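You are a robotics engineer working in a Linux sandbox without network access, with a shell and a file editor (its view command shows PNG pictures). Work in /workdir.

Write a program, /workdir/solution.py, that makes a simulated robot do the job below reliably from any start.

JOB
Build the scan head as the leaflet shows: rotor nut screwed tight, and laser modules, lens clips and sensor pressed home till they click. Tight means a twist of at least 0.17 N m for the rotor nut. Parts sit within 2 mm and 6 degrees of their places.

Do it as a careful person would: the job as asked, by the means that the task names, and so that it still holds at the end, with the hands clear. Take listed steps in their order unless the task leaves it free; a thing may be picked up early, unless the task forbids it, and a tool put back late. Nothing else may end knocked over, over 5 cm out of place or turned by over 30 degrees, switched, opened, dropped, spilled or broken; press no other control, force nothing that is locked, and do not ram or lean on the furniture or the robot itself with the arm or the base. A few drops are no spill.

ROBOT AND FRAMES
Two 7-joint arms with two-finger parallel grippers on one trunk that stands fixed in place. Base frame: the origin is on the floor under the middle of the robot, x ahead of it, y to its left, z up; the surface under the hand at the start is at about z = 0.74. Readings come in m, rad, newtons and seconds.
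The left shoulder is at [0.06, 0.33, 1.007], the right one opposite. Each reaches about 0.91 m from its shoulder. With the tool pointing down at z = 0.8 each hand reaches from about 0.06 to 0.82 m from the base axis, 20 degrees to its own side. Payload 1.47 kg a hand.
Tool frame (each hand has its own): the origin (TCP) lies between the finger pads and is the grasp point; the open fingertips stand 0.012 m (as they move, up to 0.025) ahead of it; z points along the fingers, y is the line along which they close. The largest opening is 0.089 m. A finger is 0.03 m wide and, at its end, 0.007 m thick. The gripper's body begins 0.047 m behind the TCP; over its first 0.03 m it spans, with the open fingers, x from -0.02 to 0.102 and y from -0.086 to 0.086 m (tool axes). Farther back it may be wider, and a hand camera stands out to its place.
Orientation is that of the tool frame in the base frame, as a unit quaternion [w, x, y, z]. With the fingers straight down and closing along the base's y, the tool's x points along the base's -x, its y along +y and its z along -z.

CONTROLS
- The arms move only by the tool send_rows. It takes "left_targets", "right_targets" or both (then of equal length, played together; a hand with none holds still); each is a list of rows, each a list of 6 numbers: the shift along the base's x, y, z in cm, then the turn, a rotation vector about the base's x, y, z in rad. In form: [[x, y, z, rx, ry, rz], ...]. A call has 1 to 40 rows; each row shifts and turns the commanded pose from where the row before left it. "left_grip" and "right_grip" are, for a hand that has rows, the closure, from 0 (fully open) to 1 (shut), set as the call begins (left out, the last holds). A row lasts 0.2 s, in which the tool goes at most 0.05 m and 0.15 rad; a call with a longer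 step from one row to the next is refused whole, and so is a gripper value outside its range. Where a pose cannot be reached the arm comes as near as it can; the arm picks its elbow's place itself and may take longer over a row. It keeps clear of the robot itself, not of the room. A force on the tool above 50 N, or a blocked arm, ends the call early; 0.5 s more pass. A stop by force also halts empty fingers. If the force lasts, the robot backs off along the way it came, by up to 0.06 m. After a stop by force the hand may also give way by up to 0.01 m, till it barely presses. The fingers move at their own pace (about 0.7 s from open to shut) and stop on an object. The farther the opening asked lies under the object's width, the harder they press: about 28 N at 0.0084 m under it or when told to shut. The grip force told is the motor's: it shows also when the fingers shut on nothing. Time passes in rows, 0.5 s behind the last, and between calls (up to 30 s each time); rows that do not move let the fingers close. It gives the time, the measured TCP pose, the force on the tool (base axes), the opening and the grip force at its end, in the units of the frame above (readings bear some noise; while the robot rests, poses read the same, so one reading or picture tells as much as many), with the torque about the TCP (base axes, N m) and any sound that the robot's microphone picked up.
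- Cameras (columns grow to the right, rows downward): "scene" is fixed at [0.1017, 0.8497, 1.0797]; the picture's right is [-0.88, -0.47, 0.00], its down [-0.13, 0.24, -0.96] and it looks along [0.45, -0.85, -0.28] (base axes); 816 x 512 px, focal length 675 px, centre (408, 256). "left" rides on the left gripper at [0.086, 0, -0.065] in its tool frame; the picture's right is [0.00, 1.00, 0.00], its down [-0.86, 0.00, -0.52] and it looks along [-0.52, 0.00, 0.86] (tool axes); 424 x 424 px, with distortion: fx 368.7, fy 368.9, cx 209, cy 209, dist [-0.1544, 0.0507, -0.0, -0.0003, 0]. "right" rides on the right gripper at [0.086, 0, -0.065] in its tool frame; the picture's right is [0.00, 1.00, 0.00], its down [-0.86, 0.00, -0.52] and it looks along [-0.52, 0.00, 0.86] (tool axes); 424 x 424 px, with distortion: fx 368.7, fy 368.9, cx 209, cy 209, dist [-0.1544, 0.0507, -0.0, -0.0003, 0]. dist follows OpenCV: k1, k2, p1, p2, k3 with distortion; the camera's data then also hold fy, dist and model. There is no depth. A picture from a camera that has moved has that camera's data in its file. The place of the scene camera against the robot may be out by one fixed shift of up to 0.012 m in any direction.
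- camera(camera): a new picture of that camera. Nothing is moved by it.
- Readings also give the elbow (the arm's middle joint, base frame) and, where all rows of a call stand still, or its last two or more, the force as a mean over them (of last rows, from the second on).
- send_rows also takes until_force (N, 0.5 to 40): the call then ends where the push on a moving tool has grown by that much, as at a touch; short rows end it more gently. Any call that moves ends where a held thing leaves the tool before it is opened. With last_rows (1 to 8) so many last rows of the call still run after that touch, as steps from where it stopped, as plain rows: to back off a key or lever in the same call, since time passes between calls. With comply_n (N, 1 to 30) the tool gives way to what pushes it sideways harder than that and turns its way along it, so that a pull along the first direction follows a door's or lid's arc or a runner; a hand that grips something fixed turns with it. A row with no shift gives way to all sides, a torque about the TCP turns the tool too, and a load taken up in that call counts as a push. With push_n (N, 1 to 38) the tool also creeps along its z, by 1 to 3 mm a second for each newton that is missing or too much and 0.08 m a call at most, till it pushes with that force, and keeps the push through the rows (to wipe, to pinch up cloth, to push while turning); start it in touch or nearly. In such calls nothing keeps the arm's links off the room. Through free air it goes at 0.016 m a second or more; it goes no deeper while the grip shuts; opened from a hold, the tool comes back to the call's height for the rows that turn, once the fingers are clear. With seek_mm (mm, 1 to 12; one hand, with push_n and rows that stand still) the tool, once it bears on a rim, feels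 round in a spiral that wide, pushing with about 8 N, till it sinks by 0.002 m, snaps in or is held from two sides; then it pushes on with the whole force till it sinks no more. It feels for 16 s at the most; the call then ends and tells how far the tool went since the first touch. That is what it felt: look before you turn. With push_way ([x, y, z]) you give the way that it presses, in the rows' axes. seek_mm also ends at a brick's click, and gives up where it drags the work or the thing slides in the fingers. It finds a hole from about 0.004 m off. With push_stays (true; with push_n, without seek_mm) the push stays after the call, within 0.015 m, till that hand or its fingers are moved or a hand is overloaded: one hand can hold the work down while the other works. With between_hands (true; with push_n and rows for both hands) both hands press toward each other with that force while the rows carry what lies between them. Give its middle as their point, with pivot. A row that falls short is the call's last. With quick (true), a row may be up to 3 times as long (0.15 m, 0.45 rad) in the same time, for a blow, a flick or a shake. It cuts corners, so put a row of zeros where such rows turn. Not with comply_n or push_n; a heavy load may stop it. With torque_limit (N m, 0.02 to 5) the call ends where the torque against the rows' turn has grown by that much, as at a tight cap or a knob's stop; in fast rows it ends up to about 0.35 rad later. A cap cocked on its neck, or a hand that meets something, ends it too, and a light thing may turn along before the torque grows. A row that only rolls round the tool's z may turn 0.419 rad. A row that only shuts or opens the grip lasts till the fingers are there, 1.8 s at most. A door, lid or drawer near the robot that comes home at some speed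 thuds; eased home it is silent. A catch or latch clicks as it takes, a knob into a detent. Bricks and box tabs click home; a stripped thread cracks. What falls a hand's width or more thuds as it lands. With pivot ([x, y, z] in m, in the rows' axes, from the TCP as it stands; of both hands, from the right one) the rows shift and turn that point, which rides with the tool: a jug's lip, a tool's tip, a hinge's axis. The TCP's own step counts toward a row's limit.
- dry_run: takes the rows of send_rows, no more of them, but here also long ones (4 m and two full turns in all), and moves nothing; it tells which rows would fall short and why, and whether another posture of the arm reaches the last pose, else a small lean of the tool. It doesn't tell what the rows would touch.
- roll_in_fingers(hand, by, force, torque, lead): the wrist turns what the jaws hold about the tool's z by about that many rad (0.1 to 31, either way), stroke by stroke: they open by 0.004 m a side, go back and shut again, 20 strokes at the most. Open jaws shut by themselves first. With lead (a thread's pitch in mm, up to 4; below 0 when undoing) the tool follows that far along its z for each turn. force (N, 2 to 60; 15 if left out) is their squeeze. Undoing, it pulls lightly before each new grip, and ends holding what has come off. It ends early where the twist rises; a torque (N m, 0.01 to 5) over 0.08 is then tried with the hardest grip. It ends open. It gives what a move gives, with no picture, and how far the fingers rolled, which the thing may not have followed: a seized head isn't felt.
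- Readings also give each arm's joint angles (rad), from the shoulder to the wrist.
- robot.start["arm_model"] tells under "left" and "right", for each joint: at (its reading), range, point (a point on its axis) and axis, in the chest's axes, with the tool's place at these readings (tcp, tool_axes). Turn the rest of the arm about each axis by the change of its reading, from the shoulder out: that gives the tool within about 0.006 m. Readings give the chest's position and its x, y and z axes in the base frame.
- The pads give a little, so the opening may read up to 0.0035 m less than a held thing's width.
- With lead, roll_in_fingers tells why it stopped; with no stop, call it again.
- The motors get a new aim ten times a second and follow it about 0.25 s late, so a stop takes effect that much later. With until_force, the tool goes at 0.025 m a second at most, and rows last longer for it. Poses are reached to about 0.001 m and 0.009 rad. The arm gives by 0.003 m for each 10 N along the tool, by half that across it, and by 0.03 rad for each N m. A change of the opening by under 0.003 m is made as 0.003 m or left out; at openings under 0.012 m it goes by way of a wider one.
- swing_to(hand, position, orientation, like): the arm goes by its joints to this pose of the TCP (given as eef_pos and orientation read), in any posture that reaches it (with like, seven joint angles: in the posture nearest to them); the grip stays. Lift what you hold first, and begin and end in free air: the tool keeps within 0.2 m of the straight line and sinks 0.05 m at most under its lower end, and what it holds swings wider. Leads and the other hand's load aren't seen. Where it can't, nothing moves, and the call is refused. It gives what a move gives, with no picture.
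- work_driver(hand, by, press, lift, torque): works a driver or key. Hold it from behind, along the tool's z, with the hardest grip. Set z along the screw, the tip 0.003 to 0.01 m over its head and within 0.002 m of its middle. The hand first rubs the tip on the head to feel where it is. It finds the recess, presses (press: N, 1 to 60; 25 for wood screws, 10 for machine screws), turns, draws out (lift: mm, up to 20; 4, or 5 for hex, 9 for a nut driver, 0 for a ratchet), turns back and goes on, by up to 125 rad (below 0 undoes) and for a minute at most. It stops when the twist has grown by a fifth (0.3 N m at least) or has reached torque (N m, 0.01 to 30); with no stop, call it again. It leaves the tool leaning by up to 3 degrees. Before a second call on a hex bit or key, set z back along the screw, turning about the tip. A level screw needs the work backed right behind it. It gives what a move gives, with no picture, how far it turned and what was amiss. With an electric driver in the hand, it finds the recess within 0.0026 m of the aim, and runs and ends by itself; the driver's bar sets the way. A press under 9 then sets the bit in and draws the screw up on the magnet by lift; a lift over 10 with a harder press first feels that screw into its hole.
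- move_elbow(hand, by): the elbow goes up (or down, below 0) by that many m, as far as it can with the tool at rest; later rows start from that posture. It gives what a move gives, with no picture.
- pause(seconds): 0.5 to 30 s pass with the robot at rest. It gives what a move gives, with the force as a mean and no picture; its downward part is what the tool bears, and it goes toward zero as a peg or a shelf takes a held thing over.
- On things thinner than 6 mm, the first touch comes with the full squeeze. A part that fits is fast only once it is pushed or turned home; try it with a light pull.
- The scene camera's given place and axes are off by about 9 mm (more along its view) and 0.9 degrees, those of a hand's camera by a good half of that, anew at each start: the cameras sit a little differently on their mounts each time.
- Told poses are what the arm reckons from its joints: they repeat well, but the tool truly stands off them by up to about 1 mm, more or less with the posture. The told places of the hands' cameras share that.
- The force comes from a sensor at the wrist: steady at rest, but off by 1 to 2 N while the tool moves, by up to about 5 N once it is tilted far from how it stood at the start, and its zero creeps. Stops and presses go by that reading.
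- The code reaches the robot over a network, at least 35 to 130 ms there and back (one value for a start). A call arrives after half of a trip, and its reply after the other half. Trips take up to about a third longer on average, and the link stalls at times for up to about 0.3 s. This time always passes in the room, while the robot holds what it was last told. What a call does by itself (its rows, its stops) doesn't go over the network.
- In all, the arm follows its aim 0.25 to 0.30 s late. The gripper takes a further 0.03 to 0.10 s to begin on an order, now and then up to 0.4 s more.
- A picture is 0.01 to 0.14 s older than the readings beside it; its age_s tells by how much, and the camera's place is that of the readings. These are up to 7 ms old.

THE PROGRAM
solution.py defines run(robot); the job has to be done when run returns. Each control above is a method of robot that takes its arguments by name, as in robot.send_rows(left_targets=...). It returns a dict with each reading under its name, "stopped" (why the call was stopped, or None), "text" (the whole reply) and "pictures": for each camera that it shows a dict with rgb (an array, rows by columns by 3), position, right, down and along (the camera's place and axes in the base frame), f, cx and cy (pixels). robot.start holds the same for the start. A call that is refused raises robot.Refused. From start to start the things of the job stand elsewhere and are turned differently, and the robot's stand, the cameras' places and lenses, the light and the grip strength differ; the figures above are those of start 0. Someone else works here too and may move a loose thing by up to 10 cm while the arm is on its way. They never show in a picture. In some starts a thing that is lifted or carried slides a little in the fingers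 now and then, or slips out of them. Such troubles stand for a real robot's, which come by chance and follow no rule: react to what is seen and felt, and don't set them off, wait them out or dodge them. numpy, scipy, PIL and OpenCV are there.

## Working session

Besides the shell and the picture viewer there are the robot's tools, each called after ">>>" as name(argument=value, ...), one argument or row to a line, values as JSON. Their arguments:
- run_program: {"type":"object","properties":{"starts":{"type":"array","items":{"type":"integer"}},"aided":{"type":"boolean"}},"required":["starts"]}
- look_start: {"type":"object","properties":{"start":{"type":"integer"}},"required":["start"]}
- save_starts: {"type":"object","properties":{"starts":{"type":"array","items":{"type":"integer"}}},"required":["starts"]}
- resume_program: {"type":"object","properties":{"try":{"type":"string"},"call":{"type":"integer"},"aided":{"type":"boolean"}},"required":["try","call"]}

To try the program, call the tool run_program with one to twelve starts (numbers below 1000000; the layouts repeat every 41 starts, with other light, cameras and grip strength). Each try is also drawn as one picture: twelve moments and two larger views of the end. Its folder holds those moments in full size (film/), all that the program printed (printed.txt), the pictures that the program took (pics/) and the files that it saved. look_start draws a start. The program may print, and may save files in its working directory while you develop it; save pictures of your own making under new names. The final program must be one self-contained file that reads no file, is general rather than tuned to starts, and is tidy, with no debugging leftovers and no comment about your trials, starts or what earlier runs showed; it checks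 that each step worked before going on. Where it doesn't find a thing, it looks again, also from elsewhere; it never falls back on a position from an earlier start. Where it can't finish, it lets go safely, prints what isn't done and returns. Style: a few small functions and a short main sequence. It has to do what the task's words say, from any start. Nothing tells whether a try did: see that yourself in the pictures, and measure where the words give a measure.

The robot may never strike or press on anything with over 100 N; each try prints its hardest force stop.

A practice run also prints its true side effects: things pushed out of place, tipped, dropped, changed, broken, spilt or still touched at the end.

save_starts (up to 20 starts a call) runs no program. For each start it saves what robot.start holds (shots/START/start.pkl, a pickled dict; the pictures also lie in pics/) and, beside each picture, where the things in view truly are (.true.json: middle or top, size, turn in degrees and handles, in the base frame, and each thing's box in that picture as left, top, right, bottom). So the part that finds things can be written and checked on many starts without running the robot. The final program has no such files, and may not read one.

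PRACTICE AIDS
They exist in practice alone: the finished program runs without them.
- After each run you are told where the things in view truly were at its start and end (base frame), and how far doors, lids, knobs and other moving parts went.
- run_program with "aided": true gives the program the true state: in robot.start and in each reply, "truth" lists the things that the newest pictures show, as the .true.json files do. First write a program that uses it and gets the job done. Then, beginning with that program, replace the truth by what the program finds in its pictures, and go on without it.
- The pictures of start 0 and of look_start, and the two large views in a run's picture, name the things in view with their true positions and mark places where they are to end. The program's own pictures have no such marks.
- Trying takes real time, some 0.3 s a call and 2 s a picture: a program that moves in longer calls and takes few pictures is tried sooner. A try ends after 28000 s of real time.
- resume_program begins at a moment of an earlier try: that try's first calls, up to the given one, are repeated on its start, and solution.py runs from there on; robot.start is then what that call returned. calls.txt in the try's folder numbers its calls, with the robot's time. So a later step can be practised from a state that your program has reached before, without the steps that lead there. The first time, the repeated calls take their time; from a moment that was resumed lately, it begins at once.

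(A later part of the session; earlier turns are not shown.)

```bash
cd /workdir/dev; cat src/h_travel.py src/i_acts.py src/z_main.py; cat wrap.py build.sh
```

```text
# ---------------------------------------------------------------- getting about

STRIDE = np.array([0.9, 0.9, 0.9, 0.9, 0.9, 0.9, 3])  # rad a joint in one swing


@dataclass
class Load:
    part: Part
    hold: Hold
    T: np.ndarray  # the part's pose in the tool frame


def bulk(arm):
    """Points all over the hand and what it holds, in the tool frame."""
    held = [apply(arm.load.T, arm.load.part.kind.outline[::4])] if arm.load else []
    return np.vstack([*hand_points(round(arm.width, 3), 0), *held])


def headroom(arm, relief, tools, wrists):
    return np.minimum(relief.room(moved(tools, bulk(arm)), 0.012), relief.room(wrists[:, None], 0.06) - 0.06)


def route(arm, relief, goal, height):
    """The lowest free way from over the tool to over the goal: its two ends, and postures along it."""
    ends, drawn_in = np.array([arm.aim, goal]), np.array([0, -0.4, 0, 1.2, 0, 1.5, 0])
    lowest = moved(ends, bulk(arm))[..., 2].min(1)
    for detour, level in product((False, True), BENCH_Z + np.arange(height, 0.3, 0.02)):
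        tops = np.array([raised(T, rise * (rise > 0.008)) for T, rise in zip(ends, level - lowest)])
        (first, last), _, good = arm.postures(tops)
        if np.allclose(tops[0], arm.aim):
            first, good[0] = arm.reading("joint angles"), True
        stops = [first, *[drawn_in + q * (1, 0, 0, 0, 0, 0, 1) for q in (first, last) if detour], last]
        path = np.vstack([np.linspace(a, b, 16 * int(max(abs(b - a) / STRIDE) + 1) + 1)[1:] for a, b in zip(stops, stops[1:])])
        tools, pivots, _ = arm.chain(path)
        if (good.all() and pivots[:, 5, 0].min() > 0.1 and headroom(arm, relief, tools, pivots[:, 5]).min() > 0.008
                and moved(tools, bulk(arm))[..., 2].min() > BENCH_Z + height - 0.012):
            return tops, path[15::16]
    raise NoWay("there is no free way")


def check(stopped):
    if stopped:
        raise Trouble(f"a move was stopped: {stopped}")


def travel(arm, bench, goal, parking=False):
    """Takes the tool up, across and down to a pose, with the other arm out of the way."""
    if not parking:
        park(arm.other, bench)
    arm.parked, relief = False, bench.relief(arm.load and arm.load.part)
    for height in (0.05, 0.09, 0.15):
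        with suppress(NoWay):
            (start, end), postures = route(arm, relief, goal, height)
            if not np.allclose(start, arm.aim):
                check(arm.move(start))
            for T, joints in zip([*arm.chain(postures)[0][:-1], end], postures):
                check(arm.swing(T, joints))
            return np.allclose(end, goal) or check(arm.move(goal, until_force=8))
    arm.barred.append(arm.postures(goal[None])[0][0])
    raise NoWay("there is no free way")


def park(arm, bench):
    if not arm.parked:
        side = np.sign(arm.shoulder[1])
        travel(arm, bench, pose([0.27, 0.58 * side, 1.05], rot(Z * -0.9 * side) @ DOWN), parking=True)
        arm.parked = True


def look_at(arms, bench, spot, distance, pitches=(0, 0.25, 0.5), yaws=range(0, 360, 15)):
    """A picture of a spot from the handiest side that gives a free view; None if there is none."""
    turns = np.array([rot(Z * np.radians(yaw)) @ rot(Y * pitch) @ DOWN for pitch in pitches for yaw in yaws])
    tools = np.array([pose(spot - R @ (MOUNT[:3, 3] + distance * MOUNT[:3, 2]), R) for R in turns])
    relief, options = bench.relief(), []
    sight_lines = spot + (moved(tools, MOUNT[None, :3, 3]) - spot) * np.linspace(0.2, 0.6, 12)[:, None]
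    costs = np.repeat(np.arange(len(pitches)), len(yaws)) + 3 * (relief.room(sight_lines, 0.012) < 0.012)
    for arm in arms:
        joints, wrists, good = arm.postures(tools)
        good &= headroom(arm, relief, tools, wrists) > 0.025
        effort = 0.3 * abs(joints - arm.reading("joint angles")).max(1) + 3 * norm(spot - arm.shoulder)
        options += [(cost, arm, T) for cost, T in zip((costs + effort)[good], tools[good])]
    for _, arm, T in sorted(options, key=lambda option: option[0])[:40:8]:
        try:
            travel(arm, bench, T)
            return arm.look()
        except Trouble:
            continue


# ---------------------------------------------------------------- looking round

def calibrate(arm, bench):
    """Finds the camera's true seat on the hand, and the plate, from pictures of the plate from all sides."""
    spot, sightings = apply(bench.plate, np.array([-0.05 * np.sign(arm.shoulder[1]), -0.02, 0])), []
    for count, pitch in enumerate((0.5, -0.1, 0.2, -0.1, 0.2, 0.5, -0.1, 0.2)):
        view = look_at([arm], bench, spot, 0.22, (pitch, pitch / 2), np.arange(-30, 31, 15) + 90 * count)
        found = view and fit(BASE_PLATE, bench.plate, [view], [], spread(10, 10, 1, 1), (20, 12, 7, 4, 2, 2))
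        if found and found.share > 0.7:
            sightings.append((view, found))
            arm.correction, bench.plate = calibrated(sightings, bench.plate)
        if len(sightings) == 4:
            return
    if len(sightings) < 2:
        raise Trouble("the base plate was not found")


def survey(arms, bench):
    """Calibrates both cameras, and finds the leaflet and the loose parts."""
    views = []
    for arm, side in zip(arms, (-1, 1)):
        calibrate(arm, bench)
        for x, y in ((0.03, -0.08), (0.03, 0.19), (0.3, 0.17), (0.3, -0.07)):
            views.append(look_at([arm], bench, apply(bench.plate, np.array([side * x, y, 0])), 0.34, (0.5, 0.3)))
    bench.leaflets = [find_leaflet([view for view in views[1::4] + views[2::4] if view], bench.plate)]
    for view in filter(None, views):
        bench.notice(view)


def inspect(arms, bench, part):
    """Settles from close by what a loose part is and how it lies; one on its side is seen from its top or foot."""
    top = np.degrees(np.arctan2(part.T[1, 2], part.T[0, 2])) + np.add.outer((0, 180), range(-40, 41, 20)).ravel()
    view = abs(part.T[2, 2]) < 0.5 and look_at(arms, bench, part.middle, 0.19, (0, 0.2), top)
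    view = view or look_at(arms, bench, part.middle, 0.19) or look_at(arms, bench, part.middle, 0.3)
    seen = view and bench.identify(view, part.middle, part.kind.colour, part)
    if not seen:
        bench.lose(part)
    if view:
        bench.notice(view, seen)
    return seen


def search(arms, bench, kind):
    """Looks for a missing part: among those of which there are too many, then outward from where one was lost."""
    for part in bench.loose():
        if part in bench.parts and sum(p.kind is part.kind for p in bench.parts) > len(part.kind.seats):
            inspect(arms, bench, part)
    spots = apply(bench.plate, np.array(list(product(np.linspace(-0.38, 0.38, 5), (-0.13, 0.02, 0.17, 0.3), [-0.014]))))
    spots = [np.r_[bench.lost[:2], BENCH_Z], *sorted(spots, key=lambda spot: norm(spot - bench.lost))]
    for pitches, yaws in (((0.4, 0.2), range(0, 360, 15)), ((0, 0.2), range(30, 151, 15)), ((0, 0.2), range(210, 331, 15))):
        for spot in spots:
            if bench.loose(kind):
                return
            view = look_at(arms, bench, spot, 0.29, pitches, yaws)
            if view:
                bench.notice(view)
        bench.upset = True
    raise Lost(f"a {kind.name} was not found")


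# ---------------------------------------------------------------- handling parts

IN_HAND = np.r_[np.array([1.5, 0.3, 1]) * MM, np.radians([0.7, 3, 0.7])]
NUT_PITCH, NUT_TWIST = 1.0, 0.26  # mm a turn, N m


def draw_back(arm, width):
    arm.grip(width + 2 * GAP)
    arm.move(raised(arm.aim, 0.04))


def pick(arm, bench, part, hold):
    """Takes a part off the bench, after a last look at it."""
    kind = part.kind
    arm.grip(hold.width + 2 * GAP)
    travel(arm, bench, raised(part.T @ hold.G, 0.035))
    view = arm.look()
    found = fit(kind.model, part.T, [view], bench.scene(part), RESTING, (8, 5, 3, 2))
    rivals = guesses([view], part.middle, [kind], bench.scene(part), BENCH_Z)
    if found.share < 0.45 or any(rival.evidence > found.evidence + 0.8 for _, rival in rivals):
        raise Trouble(f"a {kind.name} doesn't lie as it seemed to")
    part.T = found.T
    stopped = arm.send([raised(part.T @ hold.G, height) for height in (0.028, 0)], until_force=5)
    if not stopped:
        arm.grip(0)
    if stopped or abs(arm.width - hold.width) > 2 * MM:
        arm.barred.append(arm.reading("joint angles"))
        draw_back(arm, hold.width)
        raise Trouble(f"the fingers missed a {kind.name}")
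    T = inv(arm.tool) @ part.T
    arm.load = Load(part, hold, pose([T[0, 3], inv(hold.G)[1, 3], T[2, 3]], hold.G[:3, :3].T))
    see_load(arm, bench, arm.look())
    check(arm.move(raised(arm.aim, 0.03)))
    see_load(arm, bench, arm.look())


def see_load(arm, bench, view):
    """Finds how the part sits in the fingers."""
    load = arm.load
    if arm.width < load.hold.width - 3 * MM:
        raise Trouble(f"a {load.part.kind.name} has slipped out")
    found = fit(load.part.kind.model, view.tool @ load.T, [view], bench.scene(load.part), IN_HAND,
                (10, 6, 3, 2), view.tool[:3, :3])


def let_go(arm):
    load, arm.load = arm.load, None
    load.part.T = arm.tool @ load.T
    draw_back(arm, load.hold.width)


def lower(arm, goal, start, force):
    """Lowers the held part to a pose till it bears; returns how far above that pose it is."""
    path = [raised(goal, height) @ inv(arm.load.T) for height in np.arange(start, -0.0025, -0.002)]
    arm.send(path, until_force=force)
    return above(arm, goal)


def above(arm, goal):
    if arm.width < arm.load.hold.width - 3 * MM:
        raise Trouble(f"a {arm.load.part.kind.name} has slipped out")
    return offset(arm.tool @ arm.load.T, goal)[2]


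def set_down(arm, bench, goal):
    """Leaves the held part on the bench."""
    travel(arm, bench, raised(goal, 0.04) @ inv(arm.load.T))
    see_load(arm, bench, arm.look())
    if lower(arm, goal, 0.012, 3) > 0.009:
        raise Trouble("something is in the way on the bench")
    middle = apply(goal, arm.load.part.kind.middle)
    part = arm.load.part
    let_go(arm)
    part.T = pose(part.T[:3, 3] + Z * (middle - part.middle)[2], part.T[:3, :3])


def line_up(arm, bench, place):
    """Brings the held part over its place. Returns the place as the camera sees it from there."""
    part = arm.load.part
    travel(arm, bench, raised(place, (part.kind.entry + 9) * MM) @ inv(arm.load.T))
    view = arm.look()
    see_load(arm, bench, view)
    others = bench.scene(part)[1:] + [(part.kind.model, view.tool @ arm.load.T)]
    found = fit(BASE_PLATE, bench.plate, [view], others, spread(2, 1, 0.3, 0.3), (8, 5, 3, 2))
    return found.T @ inv(bench.plate) @ place if found.share > 0.6 else place


def screw(arm):
    """Turns the nut on till the wrist feels that it is tight."""
    for _ in range(3):
        stopped = arm.call("roll_in_fingers", hand=arm.side, by=22, force=25, torque=NUT_TWIST, lead=NUT_PITCH)
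        arm.aim = arm.tool
        if stopped and "torque" in stopped:
            return True
    return False


def put_in(arm, bench, place, number):
    """Puts the held part into its place by sight and feel, lets go and checks it."""
    part, kind = arm.load.part, arm.load.part.kind
    seen, arm.heard = line_up(arm, bench, place), ""
    rest = raised(seen, 6.5 * MM * (kind is NUT))
    if lower(arm, rest, (kind.entry + 4) * MM - (rest - seen)[2, 3], 4) > 1.5 * MM or kind.clicks:
        arm.send([arm.aim], push_n=18 if kind.clicks else 8, seek_mm=3)
    if above(arm, rest) > 4.5 * MM:
        raise Trouble(f"a {kind.name} did not go in")
    if kind is NUT:
        screw(arm)
    let_go(arm)
    part.place = number
    found = fit(kind.model, seen, [arm.look()], bench.scene(part), spread(2, 2, 2, 4), (8, 5, 3, 2))
    part.T = place


def recover(arm, bench):
    """Leaves the hand empty after a step that went wrong."""
    for seed in range(10, 14):
        if arm.load and arm.width < 3 * MM:
            arm.load.part.T = arm.tool @ arm.load.T
            bench.lose(arm.load.part)
            arm.load = None
        if not arm.load:
            return
        part, bench.upset = arm.load.part, True
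        relief = bench.relief(part)
        spare = spare_poses(part.kind, bench.plate, relief, seed)
        costs = hold_costs([arm], part.kind, spare, relief)[:, 0, holds(part.kind).index(arm.load.hold)]
        with suppress(Trouble):
            set_down(arm, bench, spare[(costs + 5 * norm(spare[:, :3, 3] - arm.aim[:3, 3], axis=1)).argmin()])


# ---------------------------------------------------------------- the job

def install(arms, bench, kind):
    """Brings one part of a kind into a free place, by way of the bench if it needs a new hold."""
    setbacks = 0
    for _ in range(16):
        try:
            if not bench.loose(kind):
                search(arms, bench, kind)
            loose = sorted(bench.loose(kind), key=lambda p: norm(p.middle - bench.plate[:3, 3]) - p.T[2, 2])
            part = inspect(arms, bench, loose[setbacks // 2 % len(loose)])
            if not part or part.kind is not kind:
                continue
            step = next_step(arms, bench, part)
            if not step:
                for arm in arms:
                    arm.barred.clear()
                raise Trouble(f"there is no way to take a {kind.name}")
            pick(step.arm, bench, part, step.hold)
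            if step.place is not None:
                return put_in(step.arm, bench, step.goal, step.place)
            set_down(step.arm, bench, step.goal)
        except Trouble:
            setbacks += 1
            for arm in arms:
                recover(arm, bench)
    raise Lost(f"a {kind.name} could not be put in")


def run(robot):
    arms = left, right = Arm(robot, "left"), Arm(robot, "right")
    left.other, right.other = right, left
    bench = Bench(find_plate([View(robot.start["pictures"][arm.side], arm.width, arm.correction) for arm in arms]))
    survey(arms, bench)
    for kind in KINDS:
        for _ in kind.seats:
            install(arms, bench, kind)
    for arm in arms:
        park(arm, bench)


# ================================================================ DEV ONLY
import pickle as _pk, time as _tm, traceback as _tb, os as _os
np.set_printoptions(precision=2, suppress=True, linewidth=200)
_LOG = open('log.txt', 'w'); _EV = []; _T0 = _tm.time(); _C0 = _tm.process_time()
class _S: n = 0; depth = 0; bench = None; arms = None; clock = 0; truth = None; pic = None
def log(*a): print(' ' * _S.depth, *a, file=_LOG, flush=True)
def _mm(A, B):
    o = offset(A, B); return np.r_[o[:3] * 1e3, np.degrees(o[3:])]
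class _Proxy:
    def __init__(s, r): s.r = r; s.start = r.start; s.Refused = r.Refused
    def __getattr__(s, name):
        def call(**k):
            try: r = getattr(s.r, name)(**k)
            except s.r.Refused as e:
                _S.n += 1; _EV.append(dict(n=_S.n, call='refused')); log(f'#{_S.n} {name} REFUSED {e}', {a: np.round(b, 3).tolist() if a != 'hand' else b for a, b in k.items()}, 'from', [a.reading('joint angles') for a in _S.arms or () if a.side == k.get('hand')]); raise
            _S.n += 1; side = k.get('hand') or k.get('camera') or ('left' if 'left_targets' in k else 'right')
            if name == 'camera':
                _S.pic = _S.n; _EV.append(dict(n=_S.n, call=name, side=side, pic=dict(r['pictures'][side]), truth=r.get('truth'), arm=[dict(width=a.width, correction=a.correction) for a in _S.arms or () if a.side == side]))
                if r.get('truth') is not None: _S.truth = r['truth']
                return r
            if name == 'dry_run': return r
            _S.clock = r.get('clock', _S.clock)
            _EV.append(dict(n=_S.n, call=name, side=side, args=k, reply={a: b for a, b in r.items() if a not in ('pictures',)}))
            extra = {a: b for a, b in k.items() if not a.endswith('targets') and a not in ('hand', 'position', 'orientation', 'like')}
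            tail = [l for l in r['text'].split('\n') if l.strip() and not l.startswith(('left_', 'right_', 'clock', 'chest', 'truth', 'stopped', 'left joints', 'right joints'))]
            extra = {a: round(b, 2) if isinstance(b, float) else b for a, b in extra.items()}
            if name != 'swing_to' and (extra or tail) or r['stopped']:
                log(f"#{_S.n} {name[:4]} {side[0]} {len(k.get(side + '_targets', []))} {extra or ''} t={_S.clock:.0f} p={np.array(r[side + '_eef_pos']) * 1e3} F={np.array(r[side + '_contact_force'])} M={np.array(r[side + '_wrist_torque'])} w={r[side + '_width'] * 1e3:.1f}",
                    f"STOP {r['stopped'].split(': ', 1)[-1].split('; the commanded')[0]}" if r['stopped'] else '', ' | '.join(tail)[:500])
            return r
        return call
def _trace(name, after=None):
    f = globals()[name]
    def g(*a, **k):
        what = [x.kind.name if isinstance(x, Part) else x.name if isinstance(x, Kind) else x.side if isinstance(x, Arm) else None for x in a]
        log(f'> {name} {[w for w in what if w]} n={_S.n} real={_tm.time() - _T0:.0f} cpu={_tm.process_time() - _C0:.0f}'); _S.depth += 1
        try:
            r = f(*a, **k)
            if after: after(r, *a, **k)
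            return r
        except Trouble as e:
            log('TROUBLE', name, e); raise
        finally: _S.depth -= 1
    globals()[name] = g
_fit = fit
def fit(model, T, views, others, *a, **k):
    r = _fit(model, T, views, others, *a, **k)
    import sys
    caller = sys._getframe(1).f_code.co_name
    if caller not in ('<listcomp>', 'guesses', 'notice', '<genexpr>'):
        kind = next((K for K in KINDS if K.model is model), None); true = ''
        if kind and _S.truth:
            c = apply(T, kind.middle); t = min(_S.truth, key=lambda t: norm(c - t['centre']))
            if norm(c - t['centre']) < 0.03: true = f"truth-prior={(t['centre'] - c) * 1e3} tilt={t['tilt']} yaw={t['yaw']}"
        log(f'fit[{caller}] pic#{_S.pic} share={r.share:.2f}/{r.expected} moved={_mm(r.T, T)} {true}')
        names = {id(K.model): K.name for K in KINDS}; names[id(BASE_PLATE)] = 'plate'
        _EV.append(dict(n=_S.n, call='fit', caller=caller, pic=_S.pic, model=names[id(model)], T0=T, T=r.T, doubt=r.doubt, share=r.share, cam=views[-1].T, told=views[-1].told,
                        width=views[-1].dev_width, others=[(names[id(m)], P) for m, P in others], args=a))
    return r
_vi = View.__init__
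def _vinit(s, picture, width, correction): _vi(s, picture, width, correction); s.dev_width = width
View.__init__ = _vinit
def _state():
    b = _S.bench
    return dict(n=_S.n, plate=b.plate, leaflets=b.leaflets, parts=[{**vars(p), 'kind': KINDS.index(p.kind)} for p in b.parts], start=_S.start,
                arms=[dict(correction=a.correction, parked=a.parked, aim=a.aim, reply={k: v for k, v in a.reply.items() if k != 'pictures'}) for a in _S.arms])
_STATES = {}
def _keep(*a, **k):
    _STATES[_S.n] = _state(); log('state kept at call', _S.n)
def _restore(robot, path, n):
    st = _pk.load(open(path, 'rb'))[n]; robot.start = st['start']; _S.start = st['start']; _S.n = n
    arms = Arm(robot, 'left'), Arm(robot, 'right'); arms[0].other, arms[1].other = arms[1], arms[0]
    for a, d in zip(arms, st['arms']): vars(a).update(d)
    b = Bench(st['plate']); b.leaflets = st['leaflets']
    for d in st['parts']:
        p = Part(KINDS[d['kind']], d['T']); vars(p).update({k: v for k, v in d.items() if k not in ('kind', 'evidence')}); b.parts.append(p)
    _S.arms, _S.bench = arms, b
    return arms, b
_survey = survey
def survey(arms, bench):
    _S.arms, _S.bench = arms, bench; _survey(arms, bench); log('found', [len(bench.loose(k)) for k in KINDS]); _keep()
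def _step(r, arms, bench, part):
    lean = lambda T: round(np.degrees(np.arccos(-(T @ r.hold.G)[2, 2].clip(-1))))
    log('step', r and (r.arm.side, 'lean', lean(part.T), lean(r.goal), 'w', float(r.hold.width), 'place', r.place, round(float(r.cost), 2), f'at {part.middle * 1e3} up {part.T[2, :3]} to {r.goal[:3, 3] * 1e3}'))
for _n in ('inspect', 'pick', 'put_in', 'set_down', 'search', 'press', 'screw', 'find_fallen'):
    if _n in globals(): _trace(_n)
_trace('install', _keep); _trace('next_step', _step)
_lose = Bench.lose
def _dlose(s, part): log('LOSE', part.kind.name, part.middle * 1e3); _lose(s, part)
Bench.lose = _dlose
_run = run
def run(robot):
    robot = _Proxy(robot); _S.start = {k: v for k, v in robot.start.items() if k not in ('pictures', 'truth')}
    try:
        globals().get('experiment', _run)(robot)
    except Exception:
        log(_tb.format_exc()[-700:]); print(_tb.format_exc()[-100:])
    finally:
        log(f'END n={_S.n} t={_S.clock} real={_tm.time() - _T0:.0f} cpu={_tm.process_time() - _C0:.0f}')
        if _S.bench: print('seated', [sum(p.kind is k and p.place is not None for p in _S.bench.parts) for k in KINDS], 'real', round(_tm.time() - _T0))
        _pk.dump(_STATES, open('states.pkl', 'wb')); _pk.dump(_EV, open('events.pkl', 'wb'))
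#!/bin/bash
# build.sh            -> clean solution;  build.sh dev [exp.py] -> with logging
cd /workdir/dev
if [ "$1" = dev ]; then cat src/*.py wrap.py $2 > ../solution.py; else cat src/*.py > ../solution.py; fi
python -m py_compile ../solution.py && wc -l ../solution.py
```

```bash
cd /workdir/runs/020_start2; grep -n "install \['polygon" log.txt; tail -n 70 log.txt | cut -c1-260
```

```text
394: > install ['polygon mirror'] n=458 real=538 cpu=212
   fit[see_load] pic#453 share=0.55/169 moved=[0.01 0.16 0.99 0.35 1.07 0.03] truth-prior=[0.44 0.02 1.27] tilt=0 yaw=-90.0
   fit[line_up] pic#453 share=0.93/363 moved=[-1.29  0.72 -0.49  0.03 -0.02  0.23] 
   #454 send l 7 {'until_force': 4} t=793 p=[480.5 -35.1 798.6] F=[ 0.4 -0.5  0. ] M=[-0.01  0.04  0.  ] w=20.0 STOP the force on the tool changed by as much as was asked 
   #455 send l 1 {'push_n': 18, 'seek_mm': 3} t=799 p=[480.4 -35.1 792.8] F=[ 0.3 -0.3  0. ] M=[-0.07 -0.02  0.06] w=20.0 STOP it sank and bears again, or is held from two sides the left tool went since the first touch: [0.0, 0.0002, -0.0055] | heard: snap
   #456 send l 1 {'left_grip': 0.66} t=800 p=[480.4 -35.1 792.7] F=[0.1 0.  0. ] M=[-0.01  0.02  0.  ] w=29.9  
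   fit[put_in] pic#458 share=0.86/169 moved=[ 0.07 -0.04 -0.24  0.28  0.15 -0.1 ] truth-prior=[ 1.08 -0.09  0.9 ] tilt=0 yaw=-90.0
  state kept at call 458
 > install ['polygon mirror'] n=458 real=538 cpu=212
  > inspect ['polygon mirror'] n=458 real=538 cpu=212
   #463 send r 1 {'until_force': 8} t=810 p=[ 448.1 -262.7  843.2] F=[ 0.  -0.4  0.4] M=[ 0.06 -0.01  0.  ] w=53.1  
   LOSE polygon mirror [ 444.15 -250.74  745.76]
  > search ['polygon mirror'] n=464 real=551 cpu=222
  > inspect ['polygon mirror'] n=466 real=560 cpu=228
   LOSE polygon mirror [ 445.05 -249.62  745.75]
  > search ['polygon mirror'] n=468 real=575 cpu=241
  > inspect ['polygon mirror'] n=470 real=584 cpu=247
   LOSE polygon mirror [ 444.48 -250.21  745.67]
  > search ['polygon mirror'] n=472 real=599 cpu=259
  > inspect ['polygon mirror'] n=474 real=609 cpu=266
   LOSE polygon mirror [ 444.52 -250.12  745.66]
  > search ['polygon mirror'] n=476 real=624 cpu=279
  > inspect ['polygon mirror'] n=478 real=634 cpu=286
   LOSE polygon mirror [ 445.2  -249.96  745.74]
  > search ['polygon mirror'] n=480 real=648 cpu=298
  > inspect ['polygon mirror'] n=482 real=660 cpu=307
   LOSE polygon mirror [ 445.13 -249.93  745.71]
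  > search ['polygon mirror'] n=484 real=676 cpu=319
  > inspect ['polygon mirror'] n=486 real=686 cpu=326
   LOSE polygon mirror [ 444.85 -249.95  745.74]
  > search ['polygon mirror'] n=488 real=701 cpu=339
  > inspect ['polygon mirror'] n=490 real=713 cpu=347
   LOSE polygon mirror [ 444.31 -249.42  745.72]
  > search ['polygon mirror'] n=492 real=726 cpu=357
  > inspect ['polygon mirror'] n=494 real=734 cpu=363
   LOSE polygon mirror [ 444.97 -249.53  745.71]
  > search ['polygon mirror'] n=496 real=748 cpu=374
  > inspect ['polygon mirror'] n=498 real=756 cpu=380
   LOSE polygon mirror [ 444.58 -250.53  745.7 ]
  > search ['polygon mirror'] n=500 real=769 cpu=391
  > inspect ['polygon mirror'] n=502 real=778 cpu=397
   LOSE polygon mirror [ 444.74 -249.26  745.72]
  > search ['polygon mirror'] n=504 real=791 cpu=407
  > inspect ['polygon mirror'] n=506 real=797 cpu=411
   LOSE polygon mirror [ 444.66 -250.16  745.7 ]
  > search ['polygon mirror'] n=508 real=806 cpu=418
  > inspect ['polygon mirror'] n=510 real=813 cpu=423
   LOSE polygon mirror [ 444.57 -249.61  745.73]
  > search ['polygon mirror'] n=512 real=825 cpu=433
  > inspect ['polygon mirror'] n=514 real=832 cpu=438
   LOSE polygon mirror [ 444.32 -249.93  745.7 ]
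  > search ['polygon mirror'] n=516 real=842 cpu=446
  > inspect ['polygon mirror'] n=518 real=850 cpu=452
   LOSE polygon mirror [ 445.   -250.06  745.68]
  > search ['polygon mirror'] n=520 real=860 cpu=460
  > inspect ['polygon mirror'] n=522 real=869 cpu=467
   LOSE polygon mirror [ 445.16 -250.01  745.67]
 Traceback (most recent call last):
  File "solution.py", line 1311, in run
    globals().get('experiment', _run)(robot)
    ~~~~~~~~~~~~~~~~~~~~~~~~~~~~~~~~~^^^^^^^
  File "solution.py", line 1212, in run
    install(arms, bench, kind)
    ~~~~~~~^^^^^^^^^^^^^^^^^^^
  File "solution.py", line 1254, in g
    r = f(*a, **k)
  File "solution.py", line 1202, in install
    raise Lost(f"a {kind.name} could not be put in")
<run_path>.Lost: a polygon mirror could not be put in

 END n=524 t=1108.9 real=882 cpu=478
```

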